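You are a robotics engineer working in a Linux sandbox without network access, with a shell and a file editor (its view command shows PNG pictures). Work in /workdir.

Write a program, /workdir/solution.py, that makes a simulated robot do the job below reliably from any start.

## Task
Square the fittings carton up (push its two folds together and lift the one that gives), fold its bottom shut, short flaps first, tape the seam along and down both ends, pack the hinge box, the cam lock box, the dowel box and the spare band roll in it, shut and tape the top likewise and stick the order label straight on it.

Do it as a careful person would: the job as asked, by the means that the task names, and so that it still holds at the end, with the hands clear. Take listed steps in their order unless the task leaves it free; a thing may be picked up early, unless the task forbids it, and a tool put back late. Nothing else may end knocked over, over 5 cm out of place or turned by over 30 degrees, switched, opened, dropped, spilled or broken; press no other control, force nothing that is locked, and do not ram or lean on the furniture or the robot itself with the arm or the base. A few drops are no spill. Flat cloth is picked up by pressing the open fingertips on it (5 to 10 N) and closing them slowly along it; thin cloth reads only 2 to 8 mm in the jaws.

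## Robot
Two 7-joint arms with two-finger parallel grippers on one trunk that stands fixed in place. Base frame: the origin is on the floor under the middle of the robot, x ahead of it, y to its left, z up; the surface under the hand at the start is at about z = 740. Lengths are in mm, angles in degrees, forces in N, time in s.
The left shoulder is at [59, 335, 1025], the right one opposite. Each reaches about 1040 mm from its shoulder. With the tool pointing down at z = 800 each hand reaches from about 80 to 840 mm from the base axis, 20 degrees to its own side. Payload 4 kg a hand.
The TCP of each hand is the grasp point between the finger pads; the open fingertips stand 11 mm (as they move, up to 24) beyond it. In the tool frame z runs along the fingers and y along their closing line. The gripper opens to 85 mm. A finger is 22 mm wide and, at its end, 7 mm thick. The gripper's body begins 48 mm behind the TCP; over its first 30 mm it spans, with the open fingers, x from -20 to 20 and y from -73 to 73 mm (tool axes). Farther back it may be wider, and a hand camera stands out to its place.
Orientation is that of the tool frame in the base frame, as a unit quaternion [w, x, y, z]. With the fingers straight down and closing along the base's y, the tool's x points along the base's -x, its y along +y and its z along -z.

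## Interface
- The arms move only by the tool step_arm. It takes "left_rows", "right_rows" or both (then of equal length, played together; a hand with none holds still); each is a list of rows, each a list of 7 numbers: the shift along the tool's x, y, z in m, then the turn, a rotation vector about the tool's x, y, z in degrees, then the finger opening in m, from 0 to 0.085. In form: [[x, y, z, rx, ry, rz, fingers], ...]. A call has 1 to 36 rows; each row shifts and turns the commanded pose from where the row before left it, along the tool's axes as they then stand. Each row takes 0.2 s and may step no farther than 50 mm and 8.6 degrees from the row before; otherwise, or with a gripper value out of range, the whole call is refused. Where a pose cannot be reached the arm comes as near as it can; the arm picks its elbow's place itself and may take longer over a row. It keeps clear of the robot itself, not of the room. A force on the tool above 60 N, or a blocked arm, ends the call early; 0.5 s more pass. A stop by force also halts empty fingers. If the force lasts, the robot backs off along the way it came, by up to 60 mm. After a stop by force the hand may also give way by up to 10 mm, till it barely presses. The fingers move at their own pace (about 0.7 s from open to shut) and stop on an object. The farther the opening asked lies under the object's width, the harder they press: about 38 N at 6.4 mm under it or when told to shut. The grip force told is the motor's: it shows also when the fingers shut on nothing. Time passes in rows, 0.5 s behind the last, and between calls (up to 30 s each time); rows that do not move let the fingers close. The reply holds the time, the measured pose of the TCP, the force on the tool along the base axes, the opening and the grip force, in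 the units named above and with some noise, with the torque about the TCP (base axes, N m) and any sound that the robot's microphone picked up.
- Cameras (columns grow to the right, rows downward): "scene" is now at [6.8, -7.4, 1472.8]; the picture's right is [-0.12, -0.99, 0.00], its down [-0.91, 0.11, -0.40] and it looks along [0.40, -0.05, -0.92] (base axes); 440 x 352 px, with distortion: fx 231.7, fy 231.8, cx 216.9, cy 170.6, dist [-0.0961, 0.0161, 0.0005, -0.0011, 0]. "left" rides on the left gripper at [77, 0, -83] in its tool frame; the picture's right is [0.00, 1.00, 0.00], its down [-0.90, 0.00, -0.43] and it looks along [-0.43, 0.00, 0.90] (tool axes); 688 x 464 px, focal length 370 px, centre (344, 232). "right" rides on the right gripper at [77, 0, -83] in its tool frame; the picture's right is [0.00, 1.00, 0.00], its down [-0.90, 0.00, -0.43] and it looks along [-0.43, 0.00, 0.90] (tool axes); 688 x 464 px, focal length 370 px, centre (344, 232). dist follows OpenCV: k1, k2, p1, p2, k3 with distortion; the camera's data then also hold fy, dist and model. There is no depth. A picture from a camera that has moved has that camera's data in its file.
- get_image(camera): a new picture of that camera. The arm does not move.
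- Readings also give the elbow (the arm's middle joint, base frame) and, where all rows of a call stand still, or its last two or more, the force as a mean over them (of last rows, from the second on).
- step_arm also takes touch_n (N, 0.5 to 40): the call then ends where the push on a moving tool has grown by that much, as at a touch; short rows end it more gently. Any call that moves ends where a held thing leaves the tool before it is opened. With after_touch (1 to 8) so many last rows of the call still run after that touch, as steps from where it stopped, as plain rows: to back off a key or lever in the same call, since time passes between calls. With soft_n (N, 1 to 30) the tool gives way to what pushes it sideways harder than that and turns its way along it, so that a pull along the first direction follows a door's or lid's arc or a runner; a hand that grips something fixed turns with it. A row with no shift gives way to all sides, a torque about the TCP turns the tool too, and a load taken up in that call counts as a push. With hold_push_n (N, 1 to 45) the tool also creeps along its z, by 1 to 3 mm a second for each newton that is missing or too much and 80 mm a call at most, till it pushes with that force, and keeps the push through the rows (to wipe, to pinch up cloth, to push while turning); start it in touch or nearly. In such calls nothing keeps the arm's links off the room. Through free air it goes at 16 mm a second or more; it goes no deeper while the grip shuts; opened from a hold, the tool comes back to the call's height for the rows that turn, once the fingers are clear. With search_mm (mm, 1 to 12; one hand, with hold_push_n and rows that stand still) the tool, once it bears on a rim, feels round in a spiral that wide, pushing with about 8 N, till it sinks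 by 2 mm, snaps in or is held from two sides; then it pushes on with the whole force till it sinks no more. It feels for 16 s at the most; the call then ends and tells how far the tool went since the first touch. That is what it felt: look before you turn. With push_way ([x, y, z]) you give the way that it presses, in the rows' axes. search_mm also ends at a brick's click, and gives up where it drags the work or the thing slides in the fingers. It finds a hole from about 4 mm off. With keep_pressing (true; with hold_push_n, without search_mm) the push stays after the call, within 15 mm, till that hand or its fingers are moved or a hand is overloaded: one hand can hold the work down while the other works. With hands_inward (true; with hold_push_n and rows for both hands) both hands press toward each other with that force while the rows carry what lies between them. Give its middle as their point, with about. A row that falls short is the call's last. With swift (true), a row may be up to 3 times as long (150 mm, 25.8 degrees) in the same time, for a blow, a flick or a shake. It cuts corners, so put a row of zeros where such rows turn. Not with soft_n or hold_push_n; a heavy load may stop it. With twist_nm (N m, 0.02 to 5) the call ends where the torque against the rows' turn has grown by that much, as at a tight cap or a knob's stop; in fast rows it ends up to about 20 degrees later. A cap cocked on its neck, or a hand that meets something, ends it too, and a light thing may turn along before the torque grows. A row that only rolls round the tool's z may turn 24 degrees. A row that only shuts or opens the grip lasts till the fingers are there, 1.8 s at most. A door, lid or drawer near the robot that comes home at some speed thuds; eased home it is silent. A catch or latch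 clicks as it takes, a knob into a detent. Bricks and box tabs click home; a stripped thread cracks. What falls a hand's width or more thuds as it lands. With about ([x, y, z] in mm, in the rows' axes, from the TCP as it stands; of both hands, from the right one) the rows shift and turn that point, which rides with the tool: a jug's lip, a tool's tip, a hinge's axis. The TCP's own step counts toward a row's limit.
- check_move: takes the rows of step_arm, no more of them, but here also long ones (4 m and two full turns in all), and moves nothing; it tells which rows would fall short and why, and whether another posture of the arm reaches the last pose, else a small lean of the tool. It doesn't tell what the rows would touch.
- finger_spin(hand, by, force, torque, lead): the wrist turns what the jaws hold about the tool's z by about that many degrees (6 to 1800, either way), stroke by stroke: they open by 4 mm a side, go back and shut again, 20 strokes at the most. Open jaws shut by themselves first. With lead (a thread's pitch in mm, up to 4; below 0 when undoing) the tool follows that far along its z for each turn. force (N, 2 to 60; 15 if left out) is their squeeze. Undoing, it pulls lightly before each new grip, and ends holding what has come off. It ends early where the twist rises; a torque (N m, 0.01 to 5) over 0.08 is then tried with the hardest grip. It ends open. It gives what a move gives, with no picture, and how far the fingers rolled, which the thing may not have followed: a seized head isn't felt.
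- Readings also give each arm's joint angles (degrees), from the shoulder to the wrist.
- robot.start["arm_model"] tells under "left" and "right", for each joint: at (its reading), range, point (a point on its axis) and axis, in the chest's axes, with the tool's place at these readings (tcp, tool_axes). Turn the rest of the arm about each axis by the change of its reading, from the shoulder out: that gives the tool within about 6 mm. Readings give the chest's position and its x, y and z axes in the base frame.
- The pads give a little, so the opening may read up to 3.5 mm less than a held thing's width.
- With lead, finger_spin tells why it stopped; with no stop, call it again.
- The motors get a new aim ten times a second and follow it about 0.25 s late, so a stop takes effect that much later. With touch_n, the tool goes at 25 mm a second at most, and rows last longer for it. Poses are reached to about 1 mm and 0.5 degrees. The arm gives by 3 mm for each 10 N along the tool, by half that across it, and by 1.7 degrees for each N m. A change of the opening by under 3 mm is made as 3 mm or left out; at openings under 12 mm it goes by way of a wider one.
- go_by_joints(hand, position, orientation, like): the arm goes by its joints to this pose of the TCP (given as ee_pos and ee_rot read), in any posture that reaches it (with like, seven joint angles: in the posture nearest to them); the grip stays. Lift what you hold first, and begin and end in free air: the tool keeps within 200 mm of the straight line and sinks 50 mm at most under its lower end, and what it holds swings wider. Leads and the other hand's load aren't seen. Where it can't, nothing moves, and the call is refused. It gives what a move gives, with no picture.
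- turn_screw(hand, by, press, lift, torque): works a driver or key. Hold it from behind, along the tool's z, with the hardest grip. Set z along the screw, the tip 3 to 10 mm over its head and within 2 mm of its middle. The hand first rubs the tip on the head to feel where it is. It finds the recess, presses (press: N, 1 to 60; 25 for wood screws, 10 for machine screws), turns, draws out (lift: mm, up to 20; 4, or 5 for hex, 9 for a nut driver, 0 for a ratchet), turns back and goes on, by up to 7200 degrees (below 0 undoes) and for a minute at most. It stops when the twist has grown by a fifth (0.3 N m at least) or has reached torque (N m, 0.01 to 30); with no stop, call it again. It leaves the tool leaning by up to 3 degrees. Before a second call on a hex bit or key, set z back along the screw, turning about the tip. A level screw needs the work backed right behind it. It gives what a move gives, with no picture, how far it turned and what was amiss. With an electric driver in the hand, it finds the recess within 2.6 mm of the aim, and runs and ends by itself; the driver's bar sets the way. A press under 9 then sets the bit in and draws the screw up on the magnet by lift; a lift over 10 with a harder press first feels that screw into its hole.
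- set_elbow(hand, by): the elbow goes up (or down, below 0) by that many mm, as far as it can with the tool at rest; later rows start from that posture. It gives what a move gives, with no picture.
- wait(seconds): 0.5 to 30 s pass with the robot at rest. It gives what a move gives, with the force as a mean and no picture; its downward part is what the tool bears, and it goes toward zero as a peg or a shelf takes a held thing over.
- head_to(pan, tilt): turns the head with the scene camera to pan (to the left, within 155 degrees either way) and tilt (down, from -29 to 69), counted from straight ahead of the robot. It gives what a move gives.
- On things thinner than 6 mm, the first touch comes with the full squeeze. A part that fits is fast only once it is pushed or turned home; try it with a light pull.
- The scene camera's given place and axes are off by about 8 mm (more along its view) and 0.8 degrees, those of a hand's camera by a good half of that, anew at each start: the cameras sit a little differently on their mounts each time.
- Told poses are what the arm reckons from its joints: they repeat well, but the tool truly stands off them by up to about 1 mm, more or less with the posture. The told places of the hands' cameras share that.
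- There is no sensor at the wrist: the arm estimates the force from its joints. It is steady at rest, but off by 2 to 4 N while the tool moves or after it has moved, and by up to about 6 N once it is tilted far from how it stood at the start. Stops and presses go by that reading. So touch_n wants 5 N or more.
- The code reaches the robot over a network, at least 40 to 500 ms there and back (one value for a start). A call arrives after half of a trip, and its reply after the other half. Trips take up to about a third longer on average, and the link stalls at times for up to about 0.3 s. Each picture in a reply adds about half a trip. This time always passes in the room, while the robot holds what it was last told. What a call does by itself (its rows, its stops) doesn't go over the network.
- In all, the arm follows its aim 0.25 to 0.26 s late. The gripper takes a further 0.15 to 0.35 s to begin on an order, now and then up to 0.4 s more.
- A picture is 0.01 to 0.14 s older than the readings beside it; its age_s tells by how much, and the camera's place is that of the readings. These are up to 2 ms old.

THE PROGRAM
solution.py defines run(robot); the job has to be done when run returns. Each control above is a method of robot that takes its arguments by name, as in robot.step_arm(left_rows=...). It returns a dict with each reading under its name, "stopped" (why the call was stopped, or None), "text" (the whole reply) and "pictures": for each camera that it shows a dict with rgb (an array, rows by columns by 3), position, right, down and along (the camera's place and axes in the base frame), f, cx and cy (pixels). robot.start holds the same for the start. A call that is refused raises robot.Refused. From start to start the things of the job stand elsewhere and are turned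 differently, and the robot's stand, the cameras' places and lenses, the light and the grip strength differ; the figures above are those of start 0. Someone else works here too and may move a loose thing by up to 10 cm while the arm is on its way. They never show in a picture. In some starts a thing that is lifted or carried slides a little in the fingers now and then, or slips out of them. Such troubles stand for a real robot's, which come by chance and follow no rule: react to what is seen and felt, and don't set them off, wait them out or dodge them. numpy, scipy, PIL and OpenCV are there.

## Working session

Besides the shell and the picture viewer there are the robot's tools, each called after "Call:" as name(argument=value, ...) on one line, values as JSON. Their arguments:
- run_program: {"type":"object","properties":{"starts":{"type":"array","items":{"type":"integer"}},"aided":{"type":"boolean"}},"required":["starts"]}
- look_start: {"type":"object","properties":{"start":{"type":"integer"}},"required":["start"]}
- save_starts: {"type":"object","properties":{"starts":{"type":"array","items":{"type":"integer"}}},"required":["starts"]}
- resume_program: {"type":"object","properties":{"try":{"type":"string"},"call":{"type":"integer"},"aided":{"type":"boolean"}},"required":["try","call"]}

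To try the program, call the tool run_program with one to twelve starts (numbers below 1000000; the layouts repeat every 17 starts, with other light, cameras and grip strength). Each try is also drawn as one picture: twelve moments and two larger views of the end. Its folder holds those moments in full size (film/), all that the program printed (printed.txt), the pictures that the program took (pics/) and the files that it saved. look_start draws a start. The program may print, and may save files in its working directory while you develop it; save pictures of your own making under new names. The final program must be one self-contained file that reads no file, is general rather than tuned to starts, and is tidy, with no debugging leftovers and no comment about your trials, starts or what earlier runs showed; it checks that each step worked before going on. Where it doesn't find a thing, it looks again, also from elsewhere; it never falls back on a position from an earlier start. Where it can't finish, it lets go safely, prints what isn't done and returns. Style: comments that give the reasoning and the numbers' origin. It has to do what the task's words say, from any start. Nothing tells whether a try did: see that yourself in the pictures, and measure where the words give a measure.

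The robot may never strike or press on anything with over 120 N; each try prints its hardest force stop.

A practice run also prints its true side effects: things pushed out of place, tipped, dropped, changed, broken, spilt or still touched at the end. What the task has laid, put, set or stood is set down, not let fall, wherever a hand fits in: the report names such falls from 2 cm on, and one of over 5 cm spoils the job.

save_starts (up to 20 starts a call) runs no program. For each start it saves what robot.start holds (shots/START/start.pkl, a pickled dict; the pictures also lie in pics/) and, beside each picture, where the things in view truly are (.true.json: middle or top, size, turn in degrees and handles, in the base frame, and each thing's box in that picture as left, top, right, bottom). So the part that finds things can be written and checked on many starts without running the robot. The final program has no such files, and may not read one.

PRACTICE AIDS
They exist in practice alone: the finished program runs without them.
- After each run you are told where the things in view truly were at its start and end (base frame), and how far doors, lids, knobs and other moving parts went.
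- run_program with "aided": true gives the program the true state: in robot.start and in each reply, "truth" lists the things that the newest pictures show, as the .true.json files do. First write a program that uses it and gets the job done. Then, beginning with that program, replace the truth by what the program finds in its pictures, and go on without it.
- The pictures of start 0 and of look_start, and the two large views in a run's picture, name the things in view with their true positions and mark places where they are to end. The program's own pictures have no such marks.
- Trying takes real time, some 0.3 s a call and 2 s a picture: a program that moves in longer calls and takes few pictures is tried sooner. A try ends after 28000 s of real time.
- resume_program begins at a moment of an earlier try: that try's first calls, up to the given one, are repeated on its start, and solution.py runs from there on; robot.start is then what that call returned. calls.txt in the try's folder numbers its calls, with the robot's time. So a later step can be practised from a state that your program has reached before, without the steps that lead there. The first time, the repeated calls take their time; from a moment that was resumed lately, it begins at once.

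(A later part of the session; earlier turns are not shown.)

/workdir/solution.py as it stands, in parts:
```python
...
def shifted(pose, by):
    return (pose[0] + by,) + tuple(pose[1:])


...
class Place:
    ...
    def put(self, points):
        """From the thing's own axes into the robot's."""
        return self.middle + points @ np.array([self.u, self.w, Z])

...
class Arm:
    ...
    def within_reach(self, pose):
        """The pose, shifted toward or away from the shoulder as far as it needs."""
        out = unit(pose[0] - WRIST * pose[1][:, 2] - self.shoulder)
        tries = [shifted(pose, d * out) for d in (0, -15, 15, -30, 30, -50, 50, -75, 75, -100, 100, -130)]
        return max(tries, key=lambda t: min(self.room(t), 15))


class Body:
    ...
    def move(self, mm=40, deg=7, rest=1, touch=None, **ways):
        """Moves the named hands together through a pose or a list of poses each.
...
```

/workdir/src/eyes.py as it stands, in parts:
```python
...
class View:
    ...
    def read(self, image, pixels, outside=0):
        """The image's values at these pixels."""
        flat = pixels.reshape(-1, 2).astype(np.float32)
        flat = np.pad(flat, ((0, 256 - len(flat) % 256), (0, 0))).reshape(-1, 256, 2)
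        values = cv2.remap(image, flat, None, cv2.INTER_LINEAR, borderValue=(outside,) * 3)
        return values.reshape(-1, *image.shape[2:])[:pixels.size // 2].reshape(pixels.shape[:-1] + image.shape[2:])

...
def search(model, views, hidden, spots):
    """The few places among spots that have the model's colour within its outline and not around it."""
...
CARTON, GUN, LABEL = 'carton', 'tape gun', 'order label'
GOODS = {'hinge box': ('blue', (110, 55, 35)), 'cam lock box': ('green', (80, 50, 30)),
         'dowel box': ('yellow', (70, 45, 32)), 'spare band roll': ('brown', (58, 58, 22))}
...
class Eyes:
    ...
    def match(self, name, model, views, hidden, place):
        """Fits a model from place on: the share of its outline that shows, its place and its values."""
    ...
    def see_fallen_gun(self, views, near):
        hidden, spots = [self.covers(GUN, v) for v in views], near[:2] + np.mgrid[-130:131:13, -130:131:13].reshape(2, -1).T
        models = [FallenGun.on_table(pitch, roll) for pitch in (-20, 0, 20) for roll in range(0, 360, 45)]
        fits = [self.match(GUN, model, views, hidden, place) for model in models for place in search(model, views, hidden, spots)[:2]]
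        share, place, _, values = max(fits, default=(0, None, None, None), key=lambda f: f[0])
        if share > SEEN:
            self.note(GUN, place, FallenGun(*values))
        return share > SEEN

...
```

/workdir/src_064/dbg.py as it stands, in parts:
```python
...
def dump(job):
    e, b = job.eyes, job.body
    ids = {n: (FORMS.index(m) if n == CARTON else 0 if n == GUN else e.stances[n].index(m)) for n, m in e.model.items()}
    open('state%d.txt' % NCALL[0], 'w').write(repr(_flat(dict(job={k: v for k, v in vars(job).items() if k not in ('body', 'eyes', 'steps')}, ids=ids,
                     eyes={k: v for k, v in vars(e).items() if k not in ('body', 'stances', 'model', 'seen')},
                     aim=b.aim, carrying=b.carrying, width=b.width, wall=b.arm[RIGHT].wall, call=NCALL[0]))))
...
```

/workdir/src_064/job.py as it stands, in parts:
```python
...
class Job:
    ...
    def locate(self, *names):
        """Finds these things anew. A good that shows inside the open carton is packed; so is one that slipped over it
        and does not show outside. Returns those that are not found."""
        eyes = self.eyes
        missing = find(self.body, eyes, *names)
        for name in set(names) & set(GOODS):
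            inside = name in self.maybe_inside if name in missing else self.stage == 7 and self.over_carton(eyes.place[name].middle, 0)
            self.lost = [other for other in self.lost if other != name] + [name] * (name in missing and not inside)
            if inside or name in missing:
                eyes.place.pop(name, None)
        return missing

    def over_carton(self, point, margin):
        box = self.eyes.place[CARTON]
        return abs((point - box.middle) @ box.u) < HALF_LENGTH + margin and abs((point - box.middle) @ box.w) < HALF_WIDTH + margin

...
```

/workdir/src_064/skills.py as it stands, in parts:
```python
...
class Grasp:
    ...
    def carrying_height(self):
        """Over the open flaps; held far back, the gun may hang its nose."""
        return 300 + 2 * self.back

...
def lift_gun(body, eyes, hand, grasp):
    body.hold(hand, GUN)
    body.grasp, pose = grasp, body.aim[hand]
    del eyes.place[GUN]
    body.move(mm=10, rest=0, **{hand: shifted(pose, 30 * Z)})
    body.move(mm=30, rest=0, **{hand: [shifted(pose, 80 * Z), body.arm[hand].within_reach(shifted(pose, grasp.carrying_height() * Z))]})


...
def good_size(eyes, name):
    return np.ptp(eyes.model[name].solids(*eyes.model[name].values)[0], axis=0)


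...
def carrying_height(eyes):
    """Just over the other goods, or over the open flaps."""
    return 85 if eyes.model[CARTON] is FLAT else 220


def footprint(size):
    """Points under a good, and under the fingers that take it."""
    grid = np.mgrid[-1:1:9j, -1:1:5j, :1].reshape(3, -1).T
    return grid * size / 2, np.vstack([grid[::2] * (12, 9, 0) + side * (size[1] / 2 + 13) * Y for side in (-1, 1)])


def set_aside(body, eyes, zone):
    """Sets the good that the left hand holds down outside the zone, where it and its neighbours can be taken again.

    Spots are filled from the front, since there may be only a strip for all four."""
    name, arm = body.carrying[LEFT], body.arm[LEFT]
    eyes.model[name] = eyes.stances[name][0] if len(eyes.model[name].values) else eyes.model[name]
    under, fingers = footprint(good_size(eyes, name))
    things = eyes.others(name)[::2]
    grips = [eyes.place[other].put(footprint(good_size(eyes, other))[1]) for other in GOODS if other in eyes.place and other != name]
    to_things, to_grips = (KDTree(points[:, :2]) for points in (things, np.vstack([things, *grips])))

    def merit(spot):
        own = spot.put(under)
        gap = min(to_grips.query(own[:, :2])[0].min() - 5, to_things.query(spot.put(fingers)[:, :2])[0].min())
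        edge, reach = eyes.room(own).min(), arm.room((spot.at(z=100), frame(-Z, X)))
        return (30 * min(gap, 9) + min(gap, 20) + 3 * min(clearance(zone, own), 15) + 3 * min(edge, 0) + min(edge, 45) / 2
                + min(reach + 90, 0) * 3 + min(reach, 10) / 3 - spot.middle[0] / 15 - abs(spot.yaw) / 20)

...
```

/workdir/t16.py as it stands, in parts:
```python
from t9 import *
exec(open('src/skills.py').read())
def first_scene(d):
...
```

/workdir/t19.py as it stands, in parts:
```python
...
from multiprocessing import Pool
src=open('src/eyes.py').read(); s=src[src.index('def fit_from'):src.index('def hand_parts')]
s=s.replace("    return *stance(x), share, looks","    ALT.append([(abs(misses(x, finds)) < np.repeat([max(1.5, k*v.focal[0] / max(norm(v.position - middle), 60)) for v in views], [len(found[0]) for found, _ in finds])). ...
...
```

```bash
cd /workdir && sed -n 420,800p solution.py
```

```text
        """Takes each hand through free air to a pose, or to the first of a list, ready for the rest of it."""
        goals = {h: goal if isinstance(goal, list) else [goal] for h, goal in goals.items()}
        ways = {}
        for h, poses in goals.items():
            strain, ways[h] = self.route(h, poses[0])
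            if strain > 9:
                self.settle(h, ways[h] + poses[1:])
        try:
            self.move(mm=48, deg=8.4, rest=2, **ways)
        except FellShort:
            # A joint has come to its end. High over the table, an empty hand may go on by its joints.
            for h, (goal, *_) in goals.items():
                postures = list(self.arm[h].postures(goal))
                if postures and h not in self.carrying and min(goal[0][2], self.aim[h][0][2]) > TABLE + 200:
                    self.by_joints(h, goal, min(postures, key=lambda q: self.arm[h].strain(q, [goal])))
            self.move(rest=2, **{h: poses[0] for h, poses in goals.items()})
        for h, poses in goals.items():
            self.settle(h, poses)
            self.aim[h] = (*self.pose(h), self.aim[h][2])       # relative rows add up small errors


# ---------------------------------------------------------------- seeing

def block(u, w, z):
    """The corners of a box, from its three spans."""
    return np.array([(a, b, c) for a in u for b in w for c in z], float)


def prism(outline, z):
    return np.array([(u, w, c) for c in z for u, w in outline], float)


def drum(u, w, radius, z):
    return prism([(u + radius * cos(a), w + radius * sin(a)) for a in range(0, 360, 15)], z)


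def dots(solid):
    """Points 12 mm apart on the lines between a solid's corners; of a round one, along its rims."""
    return np.vstack([np.linspace(a, b, 2 + int(norm(a - b) / 12))
                      for i, a in enumerate(solid) for b in (solid[:i] if len(solid) <= 8 else [solid[i - 1]])])


# With the table balanced to grey, a colour is told by a = (R - G) / sum and b = (G - B) / sum, which shade
# leaves alone. Each has a test on a, b and the brightness over the table's, and a mix of R, G and B that falls
# off at its edge.
COLOURS = {
    'brown': (lambda a, b, v: (a > .03) & (b > .045) & (a < 1.7 * b), (1, 0, -1)),
    'orange': (lambda a, b, v: (a + b > .22) & (a > .1), (1, 0, -1)),
    'red': (lambda a, b, v: (a > .2) & (b < .3 * a), (1, -1, 0)),
    'blue': (lambda a, b, v: (a + b < -.13) & (b < -.05), (-1, 0, 1)),
    'green': (lambda a, b, v: (a < -.06) & (b > .01), (-1, 1, 0)),
    'yellow': (lambda a, b, v: (b > .12) & (a < .5 * b) & (a > -.02), (0, 1, -1)),
    'white': (lambda a, b, v: (v > 1.16) & (a + b < .04), (1, 0, 0)),
}


class Model:
    """A thing's looks in one stance: convex solids of one colour about a middle at some height. They may hang on
    further values with a likely spread; a fit starts from these, or from others. It looks the same again after
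    turning by period. Extras are parts of other colours, which are in the way all the same."""

    def __init__(self, colour, solids, height=TABLE, period=180, values=(), spread=(), others=(), extras=()):
        self.colour, self.height, self.period, self.extras = colour, height, period, extras
        self.values, self.spread, self.starts = vec(*values), vec(*spread), [values, *others]
        self.solids = solids if callable(solids) else lambda: solids

    def at(self, place, values=None):
        return [place.put(s) for s in self.solids(*(self.values if values is None else values))]

    def hides(self, view, place, values):
        """The pixels in which it hides its own coloured parts."""
        return 0


class View:
    """A picture and its camera; error is how that camera is shifted (mm) and turned (degrees) on its mount."""

    def __init__(self, name, picture, error):
        self.name, self.error = name, error
        self.rgb = np.asarray(picture['rgb'], np.float32)
        self.position = vec(*picture['position'])
        self.axes = np.array([picture[k] for k in ('right', 'down', 'along')], float)
        self.focal = vec(picture['f'], picture.get('fy', picture['f']))
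        self.centre, self.lens = vec(picture['cx'], picture['cy']), picture.get('dist')
        self.hidden = np.zeros(self.rgb.shape[:2], np.uint8)
        self.masks = {}

    def local(self, points):
        return ((points - self.position) @ self.axes.T - self.error[:3]) @ matrix(np.radians(self.error[3:]))

    def project(self, points):
        local = self.local(points)
        p = np.clip(local[..., :2] / np.maximum(local[..., 2:], 5), -20, 20)
        if self.lens is not None:
            k1, k2, p1, p2, k3 = self.lens
            r = np.minimum((p * p).sum(-1, keepdims=True), 2.5)
            p = p * (1 + r * (k1 + r * (k2 + r * k3)) + 2 * p @ [[p2], [p1]]) + r * (p2, p1)
        return self.centre + self.focal * p

    def read(self, image, pixels, outside=0):
        """The image's values at these pixels."""
        flat = pixels.reshape(-1, 2).astype(np.float32)
        flat = np.pad(flat, ((0, 256 - len(flat) % 256), (0, 0))).reshape(-1, 256, 2)
        values = cv2.remap(image, flat, None, cv2.INTER_LINEAR, borderValue=(outside,) * 3)
        return values.reshape(-1, *image.shape[2:])[:pixels.size // 2].reshape(pixels.shape[:-1] + image.shape[2:])

    def draw(self, solids, grow=0):
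        mask = np.zeros_like(self.hidden)
        for solid in solids:
            if self.local(solid)[:, 2].min() > 5:
                cv2.fillConvexPoly(mask, cv2.convexHull(np.int32(self.project(solid) * 8)), 1, shift=3)
        return cv2.dilate(mask, np.ones((2 * grow + 1,) * 2, np.uint8))

    def mask(self, colour):
        if colour not in self.masks:
            r, g, b = np.moveaxis(cv2.GaussianBlur(self.rgb, (0, 0), .7), 2, 0)
            total = r + g + b + .05
            self.masks[colour] = np.float32(COLOURS[colour][0]((r - g) / total, (g - b) / total, total / 3))
        return self.masks[colour]

    def edges(self, solids, colour, reach, hidden):
        """Looks for the solids' outline, up to reach mm off where they would show.

        Returns for each find its two corners and share between them, the pixel and the normal;
        and how many places were looked at."""
        ends, shares, normals, first = [], [], [], 0
        for solid in solids:
            pixels = self.project(solid)
            hull = cv2.convexHull(np.float32(pixels), returnPoints=False)[:, 0]
            for i, j in zip(hull, np.roll(hull, -1)):
                side = pixels[j] - pixels[i]
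                n = min(int(norm(side) / 5 + .6), 150)
                ends += [(first + i, first + j)] * n
                shares += [(k + .5) / n for k in range(n)]
                normals += [vec(side[1], -side[0]) / max(norm(side), 1)] * n
            first += len(solid)
        ends, shares, normals = np.reshape(ends, (-1, 2)).astype(int), vec(*shares)[:, None], np.reshape(normals, (-1, 2))
        corners = np.vstack(solids)
        points = corners[ends[:, 0]] * (1 - shares) + corners[ends[:, 1]] * shares
        pixels = self.project(points)
        depth = np.maximum(self.local(points)[:, 2], 40)
        span = np.maximum(reach * self.focal[0] / depth, 1.5)[:, None]
        # Slits of under 9 mm, as between the flaps, are no outline.
        own, beyond = self.draw(solids), pixels + 9 * self.focal[0] / depth[:, None] * normals
        keep = (self.read(own, pixels + 2 * normals) | self.read(own, beyond) | self.read(hidden, pixels, 1)) == 0
        ends, shares, normals, pixels, span = (a[keep] for a in (ends, shares, normals, pixels, span))
        steps = np.arange(-1 * math.ceil(span.max(initial=2)) - 3, span.max(initial=2) + 3.1, .5)
        lines = pixels[:, None] + steps[:, None] * normals[:, None]
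        level = self.read(self.rgb @ np.float32(COLOURS[colour][1]), lines)
        inside, covered = self.read(self.mask(colour), lines), self.read(hidden, lines, 1)
        # Four samples are two pixels: about the cameras' blur.
        fall = sum(np.roll(level, k, 1) - np.roll(level, -k, 1) for k in (1, 2, 3, 4)) / 4
        likely = np.maximum(np.roll(inside, 3, 1), np.roll(inside, 6, 1)) > .4
        likely &= (np.roll(covered, -4, 1) == 0) & (abs(steps) <= span) & (fall > .06)
        likely &= (fall >= np.roll(fall, 1, 1)) & (fall >= np.roll(fall, -1, 1))
        best = np.argmax(likely * fall * (1 - .4 * abs(steps) / span), 1)
        rows = np.flatnonzero(likely[np.arange(len(best)), best])
        before, peak, after = (fall[rows, best[rows] + k] for k in (-1, 0, 1))
        off = steps[best[rows]] + .25 * (after - before) / (2 * peak - before - after + 1e-6)
        return (ends[rows], shares[rows], pixels[rows] + off[:, None] * normals[rows], normals[rows]), len(best)


def search(model, views, hidden, spots):
    """The few places among spots that have the model's colour within its outline and not around it."""
    solids = model.solids(*model.values)
    chance = np.random.default_rng(0)
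    inner = np.array([chance.dirichlet([.3] * 4) @ s[chance.choice(len(s), 4, False)] for s in (solids * 48)[:48]])
    hull = cv2.convexHull(np.float32(np.vstack(solids)[:, :2]))[:, 0]
    rim = np.linspace(hull, np.roll(hull, 1, 0), 9)[:8].swapaxes(0, 1).reshape(-1, 2)
    rim = rim[np.linspace(0, len(rim), 33)[:32].astype(int)]
    outer = np.c_[rim + 18 * (rim - hull.mean(0)) / np.linalg.norm(rim - hull.mean(0), axis=1, keepdims=True),
                  np.full(32, inner[:, 2].mean())]
    points, weights = np.vstack([inner, outer]), np.r_[np.ones(48), -np.ones(32)]
    kernel = np.ones((7, 7), np.uint8)
    maps = [(cv2.morphologyEx(v.mask(model.colour), cv2.MORPH_CLOSE, kernel) * 2 - 1) * (1 - h) for v, h in zip(views, hidden)]
    spots = np.c_[spots, np.full(len(spots), model.height)]
    spots = spots[sum(v.read(cv2.dilate(m, kernel, iterations=3), v.project(spots)) > 0 for v, m in zip(views, maps)) > 0]
    found = []
    for yaw in -np.arange(0, model.period, 10 if len(spots) else 360):
        placed = spots[:, None] + points @ turned(Z, yaw).T
        scores = sum(v.read(m, v.project(placed)) @ weights for v, m in zip(views, maps))
        found += [(scores[k], Place(*spots[k], yaw)) for k in np.argsort(-scores)[:6]]
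    places = []
    for _, place in sorted(found, key=lambda f: -f[0]):
        if all(norm(place.middle - p.middle) > 25 or abs(wrap(place.yaw - p.yaw, model.period)) > 25 for p in places):
            places.append(place)
    return places[:4]


def fit(model, place, views, hidden, errors=(), reaches=(14, 8, 4, 3), loose=(100, 100, 40), slack=1):
    """Draws the model onto its edges in the views; errors are those of cameras, to be found along with it.

    Returns the place, the model's values, and which share of the outline was found within slack mm, of how many looks."""
    fits = []
    for first in model.starts:
        if not fits or fits[0][2] < SURE + .1:
            fits.append(fit_from(first, model, place, views, hidden, errors, reaches, loose, slack))
    return max(fits, key=lambda found: found[2])


def fit_from(first, model, place, views, hidden, errors, reaches, loose, slack):
    n = 3 + len(model.values)
    x = np.concatenate([place.middle[:2], [place.yaw], model.values, *errors])
    # The cameras are told to be some 5 mm and 0.5 degrees off.
    prior = np.concatenate([x[:n], np.zeros(6 * len(errors))])
    x[3:n] = first
    spread = np.concatenate([loose, model.spread, *[[5, 5, 5, .5, .5, .5]] * len(errors)])

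    def stance(x):
        return Place(x[0], x[1], place.middle[2], x[2]), x[3:n]

    def solids(x):
        for k, error in enumerate(errors):
            error[:] = x[n + 6 * k:][:6]
        return model.at(*stance(x))

    def misses(x, finds):
        corners = np.vstack(solids(x))
        return np.concatenate([((v.project(corners[ends[:, 0]] * (1 - share) + corners[ends[:, 1]] * share) - pixel)
                                * normal).sum(1) for v, ((ends, share, pixel, normal), _) in zip(views, finds)])

    for reach in reaches:
        finds = [v.edges(solids(x), model.colour, reach, h | model.hides(v, *stance(x))) for v, h in zip(views, hidden)]
        for scale in (reach / 3, reach / 5):
            weight = 1 / np.sqrt(1 + (misses(x, finds) / scale) ** 2) / 2
            x = least_squares(lambda x: np.r_[misses(x, finds) * weight, (x - prior) / spread], x,
                              x_scale=spread, method='lm', max_nfev=3 * len(x) + 3).x
    looks = sum(count for _, count in finds)
    # From afar, an edge is good to a pixel and a half.
    middle = np.vstack(solids(x)).mean(0)
    pixels = [max(1.5, slack * v.focal[0] / max(norm(v.position - middle), 60)) for v in views]
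    share = (abs(misses(x, finds)) < np.repeat(pixels, [len(found[0]) for found, _ in finds])).sum() / max(looks, 1)
    return *stance(x), share, looks


def hand_parts(opening):
    """The hand as boxes in the tool's axes, a little oversize: body, camera, wrist, fingers and knuckles."""
    half = opening / 2
    parts = [block((-54, 40), (-60, 60), (-135, -50)), block((40, 97), (-47, 47), (-167, -84)),
             block((-44, 44), (-44, 44), (-350, -135))]
    for s in (-1, 1):
        parts += [block((-13, 13), (s * half, s * (half + 11)), (-28, tip_length(opening) + 1)),
                  block((-15, 15), (s * (half + 2), s * (42 + .75 * half)), (-52, -26))]
    return np.array(parts)


def hand_gap(pose, points):
    """How far the hand at this pose stays off the points."""
    parts, local = hand_parts(pose[2]), ((points - pose[0]) @ pose[1])[:, None]
    out = np.maximum(parts.min(1) - local, local - parts.max(1))
    return float((np.linalg.norm(np.maximum(out, 0), axis=2) + np.minimum(out.max(2), 0)).min(initial=100))


def robot_solids(body):
    """Rough shapes of both arms, for what they hide."""
    solids = []
    for h in HANDS:
        p, R = body.pose(h)
        solids += [p + part @ R.T for part in hand_parts(body.opening(h))]
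        joints = [*body.arm[h].forward(body.joints(h))[2][[1, 3, 5]], p - 130 * R[:, 2]]
        ball = block((-42, 42), (-42, 42), (-42, 42))
        solids += [a + f * (b - a) + ball for a, b in zip(joints, joints[1:]) for f in np.linspace(0, 1, 9)]
    return solids


# ---------------------------------------------------------------- the things

# Measured on the carton: 220 x 150 x 96 inside, of 3 mm board, with flaps of 75.
HALF_LENGTH, HALF_WIDTH, HALF_HEIGHT = 113.0, 78.0, 49.5      # outside, shut
SHORT_HINGE, LONG_HINGE = 44.5, 48.0      # from the middle of the walls
FLAP = 75.0
FOLD = 186.5        # from the middle of the flat carton
ON_SIDE, ON_FLAPS, ON_BOTTOM = TABLE + 78.5, TABLE + 124, TABLE + 49.5    # height of the walls' middle
FLOOR = TABLE + 6.5     # inside, on the short bottom flaps

CARTON, GUN, LABEL = 'carton', 'tape gun', 'order label'
GOODS = {'hinge box': ('blue', (110, 55, 35)), 'cam lock box': ('green', (80, 50, 30)),
         'dowel box': ('yellow', (70, 45, 32)), 'spare band roll': ('brown', (58, 58, 22))}


def sheet(u, w, z):
    """A rectangle whose two ends along u lie at the two heights."""
    return np.array([(a, b, c) for a, c in zip(u, z) for b in w], float)


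def wheel(radius, width):
    return drum(0, radius, radius, (-width / 2, width / 2))[:, [0, 2, 1]]


def good_models(colour, size):
    """As it lies, tipped onto its side, and on top of something else."""
    length, width, height = size
    if length == width:
        flat, tipped, period = drum(0, 0, length / 2, (0, height)), wheel(length / 2, height), 10
    else:
        flat, tipped = (block((-length / 2, length / 2), (-w / 2, w / 2), (0, h)) for w, h in ((width, height), (height, width)))
        period = 180
    return [Model(colour, [flat], period=period), Model(colour, [tipped]),
            Model(colour, lambda lift: [flat + lift * Z], period=period, values=(25,), spread=(5,))]


def carton_model(height, short=0, long=0, other_end_open=True):
    """The squared carton. Its values are how far the corners are off square, and the angles of the short and
    long flaps on top; on its side, that is the end toward the robot."""
    def solids(shear, *angles):
        parts = [block((-HALF_LENGTH, HALF_LENGTH), (-HALF_WIDTH, HALF_WIDTH), (-LONG_HINGE, LONG_HINGE))]
        for end, four in ((1, angles), (-1, [0] * 4 * other_end_open)):
            for out, aside, angle in zip((X, -X, Y, -Y), (Y, Y, X, X), four):
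                half, across, hinge = (HALF_LENGTH, HALF_WIDTH, SHORT_HINGE) if out[0] else (HALF_WIDTH, HALF_LENGTH, LONG_HINGE)
                root, way = half * out + end * hinge * Z, end * cos(angle) * Z - sin(angle) * out
                parts.append(np.array([root + r * way + s * (across - 5) * aside for r in (0, FLAP + 1) for s in (-1, 1)]))
        axes = np.array([X, sin(shear) * X + cos(shear) * Y, Z])
        if height == ON_SIDE:
            axes = axes @ np.array([X, Z, -Y])
        return [part @ axes for part in parts]

    spread = [1 if a == 90 else 8 if a > 60 else 4 if a else 3 for a in (short, short, long, long)]
    period = 360 if height == ON_SIDE and not other_end_open else 180
    angles = short, short, long, long
    # Only tape keeps it square; lying on its side it may sag.
    sagging = [(shear, *angles) for shear in (-12, 12) if height == ON_SIDE and other_end_open]
    return Model('brown', solids, height, period, (0, *angles), (7 if sagging else 3 if other_end_open else .5, *spread), sagging)


# The upper layer of the flat carton: the back wall, and the left wall that rises to it.
FLAT = Model('brown', [sheet((-35, FOLD), (-48, 48), (12.5, 12.5)), sheet((-32, FOLD - 4), (-124.5, 124.5), (12.5, 12.5)),
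                       sheet((-FOLD, -35), (-44, 44), (7, 12)), sheet((4 - FOLD, -38), (-122, 122), (7, 12))])
# The flaps are open, then the short ones creased, then the long ones, then all taped; creases spring back by 40 %.
FLAP_ANGLES = ((0, 0), (78, 0), (75, 53), (90, 90))
# The carton's forms in the order of the job.
FORMS = [FLAT, carton_model(ON_SIDE), *[carton_model(ON_FLAPS, *angles) for angles in FLAP_ANGLES],
         carton_model(ON_SIDE, other_end_open=False), *[carton_model(ON_BOTTOM, *angles, False) for angles in FLAP_ANGLES]]

# The gun lies on its side plate, with u toward its nose and its origin under the place where it is gripped.
ROLL, HANDLE = drum(74.5, 27, 54, (7, 55)), block((-114.5, 15), (-10.5, 10.5), (16, 43))
FREE_TAPE, NOSE = prism(((124, 48), (156, -35)), (7, 55)), drum(178, -30, 16, (0, 58))
PLATE = prism(((-3, -17), (-3, 40), (110, 41), (192, -33), (183, -44)), (2,))
GUN_MODEL = Model('orange', [ROLL, HANDLE], period=360, extras=[FREE_TAPE, NOSE])
HANDLE_AXIS = 29.5


class FallenGun(Model):
    """The gun as it may lie or lean after a fall: by the height of its handle, its pitch, and its roll about the handle."""

    def __init__(self, *stance):
        super().__init__(GUN_MODEL.colour, lambda *values: self.turn([ROLL, HANDLE, FREE_TAPE], *values), period=360,
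                         values=stance, spread=(12, 12, 18), extras=self.turn([NOSE, PLATE], *stance))

    @classmethod
    def on_table(cls, pitch, roll):
        return cls(-np.vstack(cls.turn([ROLL, HANDLE, NOSE], 0, pitch, roll))[:, 2].min(), pitch, roll)

    @staticmethod
    def turn(parts, height, pitch, roll):
        return [(part - HANDLE_AXIS * Z) @ (turned(Y, pitch) @ turned(X, roll)).T + height * Z for part in parts]

    def hides(self, view, place, values):
        plate, (foot, top) = (place.put(part) for part in self.turn([PLATE, prism([(75, 0)], (2, 3))], *values))
        return view.draw([plate], 2) if (view.position - foot) @ (top - foot) < 0 else 0


# The label juts out toward -u from the liner on its dispenser, which helps to find it.
LABEL_MODEL = Model('white', [sheet((-45, 45), (-30, 30), (0, 0))], TABLE + 75)
LINER_MODEL = Model('white', [sheet((-45, 45), (-30, 30), (0, 0)), sheet((4, 95), (-50, 50), (0, 0))], TABLE + 75, 360,
                    extras=[block((6, 98), (-53, 53), (-75, 0))])

SCENE = 'scene'
TABLE_WIDTH, LEAFLET_WIDTH = 1200, 430      # the leaflet is an A3 sheet
USED_DEPTH = 540    # of the table; what lies farther back is out of reach
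SEEN, LIKELY, SURE = .5, .6, .72    # shares of a thing's outline; the first can be met by chance


def eye_pose(eye, target, side):
    """The pose that has the hand's camera at eye, looking at target from that side of the hand."""
    along = unit(target - eye)
    up = unit(side - along * (side @ along))
    R = frame(.9 * along + .43 * up, .9 * up - .43 * along)
    return eye - R @ vec(77, 0, -83), R, 85


class Eyes:
```

```bash
cd /workdir && python3 - <<'E'
import re
def sub(f,a,b):
    s=open(f).read(); assert s.count(a)==1,(f,a); open(f,'w').write(s.replace(a,b))
sub('src/eyes.py',"fits = [self.match(GUN, model, views, hidden, place) for model in models for place in search(model, views, hidden, spots)[:2]]",
"fits = [self.match(GUN, model, views, hidden, place)\n                for model in models for place in search(model, views, hidden, spots)[:2]]")
sub('src/skills.py',"    body.move(mm=30, rest=0, **{hand: [shifted(pose, 80 * Z), body.arm[hand].within_reach(shifted(pose, grasp.carrying_height() * Z))]})",
"    body.move(mm=30, rest=0,\n              **{hand: [shifted(pose, 80 * Z), body.arm[hand].within_reach(shifted(pose, grasp.carrying_height() * Z))]})")
sub('src/skills.py',"grips = [eyes.place[other].put(footprint(good_size(eyes, other))[1]) for other in GOODS if other in eyes.place and other != name]",
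"grips = [eyes.place[other].put(footprint(good_size(eyes, other))[1])\n             for other in GOODS if other in eyes.place and other != name]")
sub('src/job.py',"inside = name in self.maybe_inside if name in missing else self.stage == 7 and self.over_carton(eyes.place[name].middle, 0)",
"inside = (name in self.maybe_inside if name in missing\n                      else self.stage == 7 and self.over_carton(eyes.place[name].middle, 0))")
E
cp solution.py /tmp/old_solution.py; ./mk.sh core eyes skills job
python3 - <<'E'
import ast
print(ast.dump(ast.parse(open('/tmp/old_solution.py').read()))==ast.dump(ast.parse(open('/workdir/solution.py').read())))
E
cp -r src src_065; cp solution.py solution_065.bak; df -h /workdir | tail -1
```

```text
True
/dev/vda        252G  5.3G   76G   7% /
```

Call:
run_program(starts=[204,205,206,207,208,209,210,211,212,213,214,215])

```text
start 204: the program ran to its end; ended at 1971 s after 779 calls; force stops 0; side effects: none; picture: runs/065_start204/film.png
truly, at the start (base frame, mm): fittings carton middle [473.0, 12.0, 742.0], turned -90.0 degrees; hinge box middle [522.0, 175.0, 757.0], turned -174.0 degrees; fittings carton inside top [431.0, 11.0, 818.0], turned -90.0 degrees; cam lock box middle [489.0, 298.0, 755.0], turned -155.0 degrees; dowel box middle [366.0, 214.0, 756.0], turned -96.0 degrees; spare band roll middle [653.0, 152.0, 751.0], turned -107.0 degrees; order label middle [491.0, -499.0, 815.0], turned -77.0 degrees; fittings carton back top flap middle [561.0, -137.0, 751.0], turned to 0.0 degrees (shut 90.0, open 0.0); fittings carton back wall middle [474.0, -138.0, 751.0], turned to 178.0 degrees (shut 90.0, open 0.0); red tape gun middle [502.0, -309.0, 769.0], turned 0.0 degrees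; fittings carton back bottom flap middle [388.0, -139.0, 751.0], turned to 0.0 degrees (shut 90.0, open 0.0); fittings carton front top flap middle [560.0, 12.0, 742.0], turned to 0.0 degrees (shut 90.0, open 0.0); fittings carton left top flap middle [556.0, 47.0, 748.0], turned to 0.0 degrees (shut 90.0, open 0.0); fittings carton left wall middle [473.0, 47.0, 748.0], turned to 2.0 degrees (shut 90.0, open 0.0); fittings carton front bottom flap middle [387.0, 11.0, 742.0], turned to 0.0 degrees (shut 90.0, open 0.0); fittings carton left bottom flap middle [391.0, 46.0, 748.0], turned to 0.0 degrees (shut 90.0, open 0.0)
truly, at the end (base frame, mm): fittings carton middle [520.0, 256.0, 790.0], turned -9.0 degrees; order label middle [517.0, 223.0, 840.0], turned -100.0 degrees; fittings carton front top flap middle [514.0, 218.0, 838.0], turned to 90.3 degrees (shut 90.0, open 0.0); fittings carton left top flap middle [435.0, 192.0, 834.0], turned to 90.0 degrees (shut 90.0, open 0.0); fittings carton back top flap middle [502.0, 142.0, 838.0], turned to 90.2 degrees (shut 90.0, open 0.0); order label dispenser middle [541.0, -488.0, 777.0], turned -77.0 degrees; fittings carton left wall middle [398.0, 198.0, 790.0], turned to 89.7 degrees (shut 90.0, open 0.0); red tape gun middle [501.0, -307.0, 769.0], turned 0.0 degrees; fittings carton back wall middle [496.0, 104.0, 790.0], turned to 90.3 degrees (shut 90.0, open 0.0)
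truly, parts that move: fittings carton back top flap turns from 90 (shut) to 0 (open) degrees: 0 at the start, -1.2 to 90.6 on the way, 90.2 at the end; fittings carton back wall turns from 90 (shut) to 0 (open) degrees: 178 at the start, 45 to 178 on the way, 90.3 at the end; fittings carton back bottom flap turns from 90 (shut) to 0 (open) degrees: 0 at the start, 0 to 90.3 on the way, 90 at the end; fittings carton front top flap turns from 90 (shut) to 0 (open) degrees: 0 at the start, -1.4 to 90.3 on the way, 90.3 at the end; fittings carton left top flap turns from 90 (shut) to 0 (open) degrees: 0 at the start, 0 to 128.6 on the way, 90 at the end; fittings carton left wall turns from 90 (shut) to 0 (open) degrees: 2 at the start, 2 to 135 on the way, 89.7 at the end; fittings carton front bottom flap turns from 90 (shut) to 0 (open) degrees: 0 at the start, -0.1 to 90.6 on the way, 90 at the end; fittings carton left bottom flap turns from 90 (shut) to 0 (open) degrees: 0 at the start, 0 to 126.5 on the way, 89.7 at the end
Trying to square the carton up: the cam lock box slipped out of the fingers.
Trying to pack it and fold the short top flaps: the dowel box slipped out of the fingers.
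Trying to pack it and fold the short top flaps: the dowel box slipped out of the fingers.
Trying to pack it and fold the short top flaps: the spare band roll slipped out of the fingers.
Trying to tape the top: the tape gun slipped out of the fingers.
Trying to tape the top: the left hand has missed the handle.
The carton is packed, taped and labelled.

start 205: the program ran to its end; ended at 1417 s after 588 calls; force stops 0; side effects: none; picture: runs/065_start205/film.png
truly, at the start (base frame, mm): fittings carton middle [520.0, 139.0, 742.0], turned -33.0 degrees; hinge box middle [747.0, 512.0, 757.0], turned 147.0 degrees; fittings carton inside top [497.0, 104.0, 818.0], turned -33.0 degrees; cam lock box middle [571.0, 311.0, 755.0], turned 144.0 degrees; dowel box middle [563.0, 412.0, 756.0], turned -104.0 degrees; spare band roll middle [613.0, 569.0, 751.0], turned 129.0 degrees; order label middle [489.0, -318.0, 815.0], turned -114.0 degrees; fittings carton left bottom flap middle [446.0, 89.0, 748.0], turned to 0.0 degrees (shut 90.0, open 0.0); fittings carton front bottom flap middle [473.0, 66.0, 742.0], turned to 0.0 degrees (shut 90.0, open 0.0); fittings carton left wall middle [490.0, 158.0, 748.0], turned to 2.0 degrees (shut 90.0, open 0.0); red tape gun middle [557.0, -135.0, 769.0], turned 7.0 degrees; fittings carton back bottom flap middle [599.0, -15.0, 751.0], turned to 0.0 degrees (shut 90.0, open 0.0); fittings carton left top flap middle [535.0, 227.0, 748.0], turned to 0.0 degrees (shut 90.0, open 0.0); fittings carton front top flap middle [567.0, 211.0, 742.0], turned to 0.0 degrees (shut 90.0, open 0.0); fittings carton back wall middle [646.0, 58.0, 751.0], turned to 178.0 degrees (shut 90.0, open 0.0)
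truly, at the end (base frame, mm): fittings carton middle [617.0, 232.0, 790.0], turned -20.0 degrees; order label middle [607.0, 200.0, 840.0], turned -111.0 degrees; order label dispenser middle [535.0, -339.0, 777.0], turned -114.0 degrees; fittings carton left top flap middle [521.0, 185.0, 834.0], turned to 90.0 degrees (shut 90.0, open 0.0); fittings carton front top flap middle [604.0, 196.0, 838.0], turned to 90.3 degrees (shut 90.0, open 0.0); fittings carton left wall middle [485.0, 198.0, 790.0], turned to 90.1 degrees (shut 90.0, open 0.0); red tape gun middle [559.0, -134.0, 769.0], turned 7.0 degrees; fittings carton back top flap middle [577.0, 124.0, 838.0], turned to 90.2 degrees (shut 90.0, open 0.0); fittings carton back wall middle [564.0, 88.0, 790.0], turned to 89.9 degrees (shut 90.0, open 0.0)
truly, parts that move: fittings carton left bottom flap turns from 90 (shut) to 0 (open) degrees: 0 at the start, 0 to 128.3 on the way, 89.7 at the end; fittings carton front bottom flap turns from 90 (shut) to 0 (open) degrees: 0 at the start, 0 to 90.6 on the way, 90 at the end; fittings carton left wall turns from 90 (shut) to 0 (open) degrees: 2 at the start, 2 to 135 on the way, 90.1 at the end; fittings carton back bottom flap turns from 90 (shut) to 0 (open) degrees: 0 at the start, 0 to 90.3 on the way, 90 at the end; fittings carton left top flap turns from 90 (shut) to 0 (open) degrees: 0 at the start, 0 to 127.8 on the way, 90 at the end; fittings carton front top flap turns from 90 (shut) to 0 (open) degrees: 0 at the start, -0.9 to 90.3 on the way, 90.3 at the end; fittings carton back wall turns from 90 (shut) to 0 (open) degrees: 178 at the start, 45 to 178 on the way, 89.9 at the end; fittings carton back top flap turns from 90 (shut) to 0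 (open) degrees: 0 at the start, -0.2 to 90.6 on the way, 90.2 at the end
Trying to pack it and fold the short top flaps: the carton is not as expected.
Trying to pack it and fold the short top flaps: the carton is not as expected.
The carton is packed, taped and labelled.

start 206: the program ran to its end; ended at 1227 s after 512 calls; force stops 0; side effects: none; picture: runs/065_start206/film.png
truly, at the start (base frame, mm): fittings carton middle [661.0, 174.0, 742.0], turned -95.0 degrees; hinge box middle [649.0, 375.0, 757.0], turned -96.0 degrees; fittings carton inside top [619.0, 178.0, 818.0], turned -95.0 degrees; cam lock box middle [792.0, 459.0, 755.0], turned 112.0 degrees; dowel box middle [611.0, 512.0, 756.0], turned -57.0 degrees; spare band roll middle [550.0, 367.0, 751.0], turned 25.0 degrees; order label middle [583.0, -328.0, 815.0], turned -91.0 degrees; fittings carton back bottom flap middle [563.0, 32.0, 751.0], turned to 0.0 degrees (shut 90.0, open 0.0); fittings carton right bottom flap middle [564.0, -3.0, 744.0], turned to -0.0 degrees (shut 90.0, open 0.0); fittings carton back wall middle [649.0, 25.0, 751.0], turned to 178.0 degrees (shut 90.0, open 0.0); fittings carton front bottom flap middle [575.0, 181.0, 742.0], turned to 0.0 degrees (shut 90.0, open 0.0); fittings carton left bottom flap middle [582.0, 216.0, 748.0], turned to 0.0 degrees (shut 90.0, open 0.0); red tape gun middle [650.0, -158.0, 769.0], turned -7.0 degrees; fittings carton left wall middle [664.0, 209.0, 748.0], turned to 2.0 degrees (shut 90.0, open 0.0); fittings carton back top flap middle [735.0, 18.0, 751.0], turned to 0.0 degrees (shut 90.0, open 0.0)
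truly, at the end (base frame, mm): fittings carton middle [637.0, 234.0, 790.0], turned -15.0 degrees; order label middle [630.0, 201.0, 840.0], turned -105.0 degrees; fittings carton left top flap middle [546.0, 179.0, 834.0], turned to 90.0 degrees (shut 90.0, open 0.0); fittings carton front top flap middle [627.0, 197.0, 838.0], turned to 90.3 degrees (shut 90.0, open 0.0); order label dispenser middle [634.0, -329.0, 777.0], turned -91.0 degrees; fittings carton left wall middle [509.0, 188.0, 790.0], turned to 89.8 degrees (shut 90.0, open 0.0); fittings carton back top flap middle [607.0, 122.0, 838.0], turned to 90.2 degrees (shut 90.0, open 0.0); red tape gun middle [652.0, -159.0, 769.0], turned -7.0 degrees; fittings carton back wall middle [597.0, 85.0, 790.0], turned to 90.2 degrees (shut 90.0, open 0.0)
truly, parts that move: fittings carton back bottom flap turns from 90 (shut) to 0 (open) degrees: 0 at the start, 0 to 90.3 on the way, 90 at the end; fittings carton right bottom flap turns from 90 (shut) to 0 (open) degrees: -0 at the start, -0 to 124.6 on the way, 89.7 at the end; fittings carton back wall turns from 90 (shut) to 0 (open) degrees: 178 at the start, 45 to 178 on the way, 90.2 at the end; fittings carton front bottom flap turns from 90 (shut) to 0 (open) degrees: 0 at the start, 0 to 90.6 on the way, 90 at the end; fittings carton left bottom flap turns from 90 (shut) to 0 (open) degrees: 0 at the start, 0 to 131.8 on the way, 89.7 at the end; fittings carton left wall turns from 90 (shut) to 0 (open) degrees: 2 at the start, 2 to 135 on the way, 89.8 at the end; fittings carton back top flap turns from 90 (shut) to 0 (open) degrees: 0 at the start, -0.6 to 90.6 on the way, 90.2 at the end; fittings carton left top flap turns from 90 (shut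) to 0 (open) degrees: 0 at the start, 0 to 127.3 on the way, 90 at the end
Trying to pack it and fold the short top flaps: the hinge box slipped out of the fingers.
The carton is packed, taped and labelled.

start 207: the program ran to its end; ended at 1108 s after 503 calls; force stops 0; side effects: none; picture: runs/065_start207/film.png
truly, at the start (base frame, mm): fittings carton middle [543.0, 94.0, 742.0], turned -115.0 degrees; hinge box middle [621.0, 279.0, 757.0], turned -155.0 degrees; fittings carton inside top [505.0, 112.0, 818.0], turned -115.0 degrees; cam lock box middle [577.0, 385.0, 755.0], turned 93.0 degrees; dowel box middle [428.0, 321.0, 756.0], turned -18.0 degrees; spare band roll middle [471.0, 446.0, 751.0], turned -24.0 degrees; order label middle [438.0, -446.0, 815.0], turned -92.0 degrees; fittings carton back bottom flap middle [402.0, -6.0, 751.0], turned to 0.0 degrees (shut 90.0, open 0.0); fittings carton back wall middle [480.0, -42.0, 751.0], turned to 178.0 degrees (shut 90.0, open 0.0); fittings carton back top flap middle [559.0, -78.0, 751.0], turned to 0.0 degrees (shut 90.0, open 0.0); fittings carton front bottom flap middle [464.0, 130.0, 742.0], turned to 0.0 degrees (shut 90.0, open 0.0); fittings carton left bottom flap middle [483.0, 161.0, 748.0], turned to 0.0 degrees (shut 90.0, open 0.0); fittings carton left wall middle [558.0, 126.0, 748.0], turned to 2.0 degrees (shut 90.0, open 0.0); fittings carton front top flap middle [621.0, 58.0, 742.0], turned to 0.0 degrees (shut 90.0, open 0.0); fittings carton left top flap middle [632.0, 92.0, 748.0], turned to 0.0 degrees (shut 90.0, open 0.0); red tape gun middle [568.0, -270.0, 769.0], turned 15.0 degrees
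truly, at the end (base frame, mm): fittings carton middle [518.0, 38.0, 864.0], turned -89.0 degrees; hinge box middle [638.0, 479.0, 757.0], turned 180.0 degrees; fittings carton inside top [595.0, 40.0, 906.0], turned -89.0 degrees; cam lock box middle [577.0, 385.0, 755.0], turned 93.0 degrees; dowel box middle [407.0, 373.0, 756.0], turned 90.0 degrees; spare band roll middle [471.0, 446.0, 751.0], turned -24.0 degrees; order label middle [438.0, -446.0, 815.0], turned -92.0 degrees; order label dispenser middle [489.0, -448.0, 777.0], turned -92.0 degrees; red tape gun middle [569.0, -267.0, 769.0], turned 14.0 degrees; strap box middle [940.0, 430.0, 780.0], turned -86.0 degrees; fittings carton right wall middle [598.0, -72.0, 864.0], turned to 89.9 degrees (shut 90.0, open 0.0); fittings carton back bottom flap middle [633.0, 41.0, 912.0], turned to 90.2 degrees (shut 90.0, open 0.0); fittings carton right top flap middle [597.0, -71.0, 782.0], turned to 1.5 degrees (shut 90.0, open 0.0)
truly, parts that move: fittings carton back bottom flap turns from 90 (shut) to 0 (open) degrees: 0 at the start, 0 to 90.3 on the way, 90.2 at the end; fittings carton back wall turns from 90 (shut) to 0 (open) degrees: 178 at the start, 45 to 178 on the way, 90.1 at the end; fittings carton back top flap turns from 90 (shut) to 0 (open) degrees: 0 at the start, -0.8 to 1.5 on the way, 1.1 at the end; fittings carton front bottom flap turns from 90 (shut) to 0 (open) degrees: 0 at the start, 0 to 90.6 on the way, 90.2 at the end; fittings carton left bottom flap turns from 90 (shut) to 0 (open) degrees: 0 at the start, 0 to 126.5 on the way, 89.9 at the end; fittings carton left wall turns from 90 (shut) to 0 (open) degrees: 2 at the start, 2 to 135 on the way, 89.9 at the end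; fittings carton front top flap turns from 90 (shut) to 0 (open) degrees: 0 at the start, -0.7 to 4 on the way, 0.1 at the end; fittings carton left top flap turns from 90 (shut) to 0 (open) degrees: 0 at the start, 0 to 7.7 on the way, 1.3 at the end
Trying to pack it and fold the short top flaps: the carton is not as expected.
Trying to pack it and fold the short top flaps: something is in the way.
Trying to pack it and fold the short top flaps: something is in the way.
Trying to pack it and fold the short top flaps: something is in the way.
Trying to pack it and fold the short top flaps: the hinge box slipped out of the fingers.
Trying to pack it and fold the short top flaps: something is in the way.
Not done: pack it and fold the short top flaps; fold the long top flaps; tape the top; stick the label on.

start 208: the program ran to its end; ended at 1223 s after 494 calls; force stops 0; side effects: none; picture: runs/065_start208/film.png
truly, at the start (base frame, mm): fittings carton middle [629.0, 211.0, 742.0], turned -83.0 degrees; hinge box middle [844.0, 366.0, 757.0], turned -37.0 degrees; fittings carton inside top [587.0, 206.0, 818.0], turned -83.0 degrees; cam lock box middle [747.0, 531.0, 755.0], turned 127.0 degrees; dowel box middle [624.0, 387.0, 756.0], turned -2.0 degrees; spare band roll middle [651.0, 558.0, 751.0], turned 14.0 degrees; order label middle [643.0, -290.0, 815.0], turned -121.0 degrees; fittings carton back bottom flap middle [561.0, 52.0, 751.0], turned to 0.0 degrees (shut 90.0, open 0.0); fittings carton right bottom flap middle [569.0, 18.0, 744.0], turned to -0.0 degrees (shut 90.0, open 0.0); fittings carton left bottom flap middle [543.0, 236.0, 748.0], turned to 0.0 degrees (shut 90.0, open 0.0); fittings carton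 left wall middle [625.0, 246.0, 748.0], turned to 2.0 degrees (shut 90.0, open 0.0); fittings carton front bottom flap middle [544.0, 201.0, 742.0], turned to 0.0 degrees (shut 90.0, open 0.0); fittings carton back wall middle [647.0, 62.0, 751.0], turned to 178.0 degrees (shut 90.0, open 0.0); fittings carton left top flap middle [707.0, 256.0, 748.0], turned to 0.0 degrees (shut 90.0, open 0.0); fittings carton front top flap middle [715.0, 221.0, 742.0], turned to 0.0 degrees (shut 90.0, open 0.0); fittings carton back top flap middle [733.0, 72.0, 751.0], turned to 0.0 degrees (shut 90.0, open 0.0)
truly, at the end (base frame, mm): fittings carton middle [653.0, 213.0, 790.0], turned -15.0 degrees; order label middle [647.0, 180.0, 840.0], turned -105.0 degrees; order label dispenser middle [686.0, -316.0, 777.0], turned -121.0 degrees; fittings carton left top flap middle [563.0, 158.0, 834.0], turned to 90.0 degrees (shut 90.0, open 0.0); fittings carton front top flap middle [643.0, 176.0, 838.0], turned to 90.3 degrees (shut 90.0, open 0.0); fittings carton left wall middle [526.0, 167.0, 790.0], turned to 89.2 degrees (shut 90.0, open 0.0); fittings carton back top flap middle [625.0, 101.0, 838.0], turned to 90.2 degrees (shut 90.0, open 0.0); red tape gun middle [713.0, -132.0, 769.0], turned -4.0 degrees
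truly, parts that move: fittings carton back bottom flap turns from 90 (shut) to 0 (open) degrees: 0 at the start, 0 to 90.3 on the way, 90 at the end; fittings carton right bottom flap turns from 90 (shut) to 0 (open) degrees: -0 at the start, -0 to 131 on the way, 89.7 at the end; fittings carton left bottom flap turns from 90 (shut) to 0 (open) degrees: 0 at the start, 0 to 122.5 on the way, 89.7 at the end; fittings carton left wall turns from 90 (shut) to 0 (open) degrees: 2 at the start, 2 to 135 on the way, 89.2 at the end; fittings carton front bottom flap turns from 90 (shut) to 0 (open) degrees: 0 at the start, 0 to 90.6 on the way, 90 at the end; fittings carton back wall turns from 90 (shut) to 0 (open) degrees: 178 at the start, 45 to 178 on the way, 90.8 at the end; fittings carton left top flap turns from 90 (shut) to 0 (open) degrees: 0 at the start, 0 to 125.2 on the way, 90 at the end; fittings carton front top flap turns from 90 (shut) to 0 (open) degrees: 0 at the start, -1.5 to 90.3 on the way, 90.3 at the end
The carton is packed, taped and labelled.

start 209: the program ran to its end; ended at 1424 s after 577 calls; force stops 0; side effects: none; picture: runs/065_start209/film.png
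truly, at the start (base frame, mm): fittings carton middle [515.0, 65.0, 742.0], turned -90.0 degrees; hinge box middle [670.0, 341.0, 757.0], turned -20.0 degrees; fittings carton inside top [473.0, 65.0, 818.0], turned -90.0 degrees; cam lock box middle [541.0, 293.0, 755.0], turned 177.0 degrees; dowel box middle [457.0, 289.0, 756.0], turned 104.0 degrees; spare band roll middle [473.0, 387.0, 751.0], turned -56.0 degrees; order label middle [552.0, -450.0, 815.0], turned -90.0 degrees; fittings carton back bottom flap middle [429.0, -85.0, 751.0], turned to 0.0 degrees (shut 90.0, open 0.0); fittings carton back wall middle [515.0, -85.0, 751.0], turned to 178.0 degrees (shut 90.0, open 0.0); fittings carton front bottom flap middle [429.0, 65.0, 742.0], turned to 0.0 degrees (shut 90.0, open 0.0); fittings carton left bottom flap middle [433.0, 100.0, 748.0], turned to 0.0 degrees (shut 90.0, open 0.0); fittings carton back top flap middle [601.0, -85.0, 751.0], turned to 0.0 degrees (shut 90.0, open 0.0); fittings carton left wall middle [515.0, 100.0, 748.0], turned to 2.0 degrees (shut 90.0, open 0.0); fittings carton front top flap middle [601.0, 65.0, 742.0], turned to 0.0 degrees (shut 90.0, open 0.0); fittings carton left top flap middle [597.0, 100.0, 748.0], turned to 0.0 degrees (shut 90.0, open 0.0); red tape gun middle [539.0, -295.0, 769.0], turned 0.0 degrees
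truly, at the end (base frame, mm): fittings carton middle [541.0, 254.0, 790.0], turned -10.0 degrees; order label middle [538.0, 216.0, 840.0], turned -99.0 degrees; fittings carton front top flap middle [535.0, 216.0, 838.0], turned to 90.3 degrees (shut 90.0, open 0.0); fittings carton left top flap middle [456.0, 191.0, 834.0], turned to 90.0 degrees (shut 90.0, open 0.0); fittings carton back top flap middle [523.0, 140.0, 838.0], turned to 90.2 degrees (shut 90.0, open 0.0); order label dispenser middle [602.0, -450.0, 777.0], turned -90.0 degrees; fittings carton left wall middle [419.0, 197.0, 790.0], turned to 89.1 degrees (shut 90.0, open 0.0); red tape gun middle [541.0, -295.0, 769.0], turned 0.0 degrees; fittings carton back wall middle [517.0, 102.0, 790.0], turned to 90.9 degrees (shut 90.0, open 0.0)
truly, parts that move: fittings carton back bottom flap turns from 90 (shut) to 0 (open) degrees: 0 at the start, 0 to 90.3 on the way, 90 at the end; fittings carton back wall turns from 90 (shut) to 0 (open) degrees: 178 at the start, 45 to 178 on the way, 90.9 at the end; fittings carton front bottom flap turns from 90 (shut) to 0 (open) degrees: 0 at the start, 0 to 90.5 on the way, 90 at the end; fittings carton left bottom flap turns from 90 (shut) to 0 (open) degrees: 0 at the start, 0 to 123.8 on the way, 89.7 at the end; fittings carton back top flap turns from 90 (shut) to 0 (open) degrees: 0 at the start, -0.8 to 90.5 on the way, 90.2 at the end; fittings carton left wall turns from 90 (shut) to 0 (open) degrees: 2 at the start, 2 to 135 on the way, 89.1 at the end; fittings carton front top flap turns from 90 (shut) to 0 (open) degrees: 0 at the start, -0.6 to 90.3 on the way, 90.3 at the end; fittings carton left top flap turns from 90 (shut) to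 0 (open) degrees: 0 at the start, 0 to 125.9 on the way, 90 at the end
Trying to square the carton up: the cam lock box slipped out of the fingers.
Trying to pack it and fold the short top flaps: the hinge box slipped out of the fingers.
The carton is packed, taped and labelled.

start 210: the program ran to its end; ended at 1260 s after 517 calls; force stops 0; side effects: none; picture: runs/065_start210/film.png
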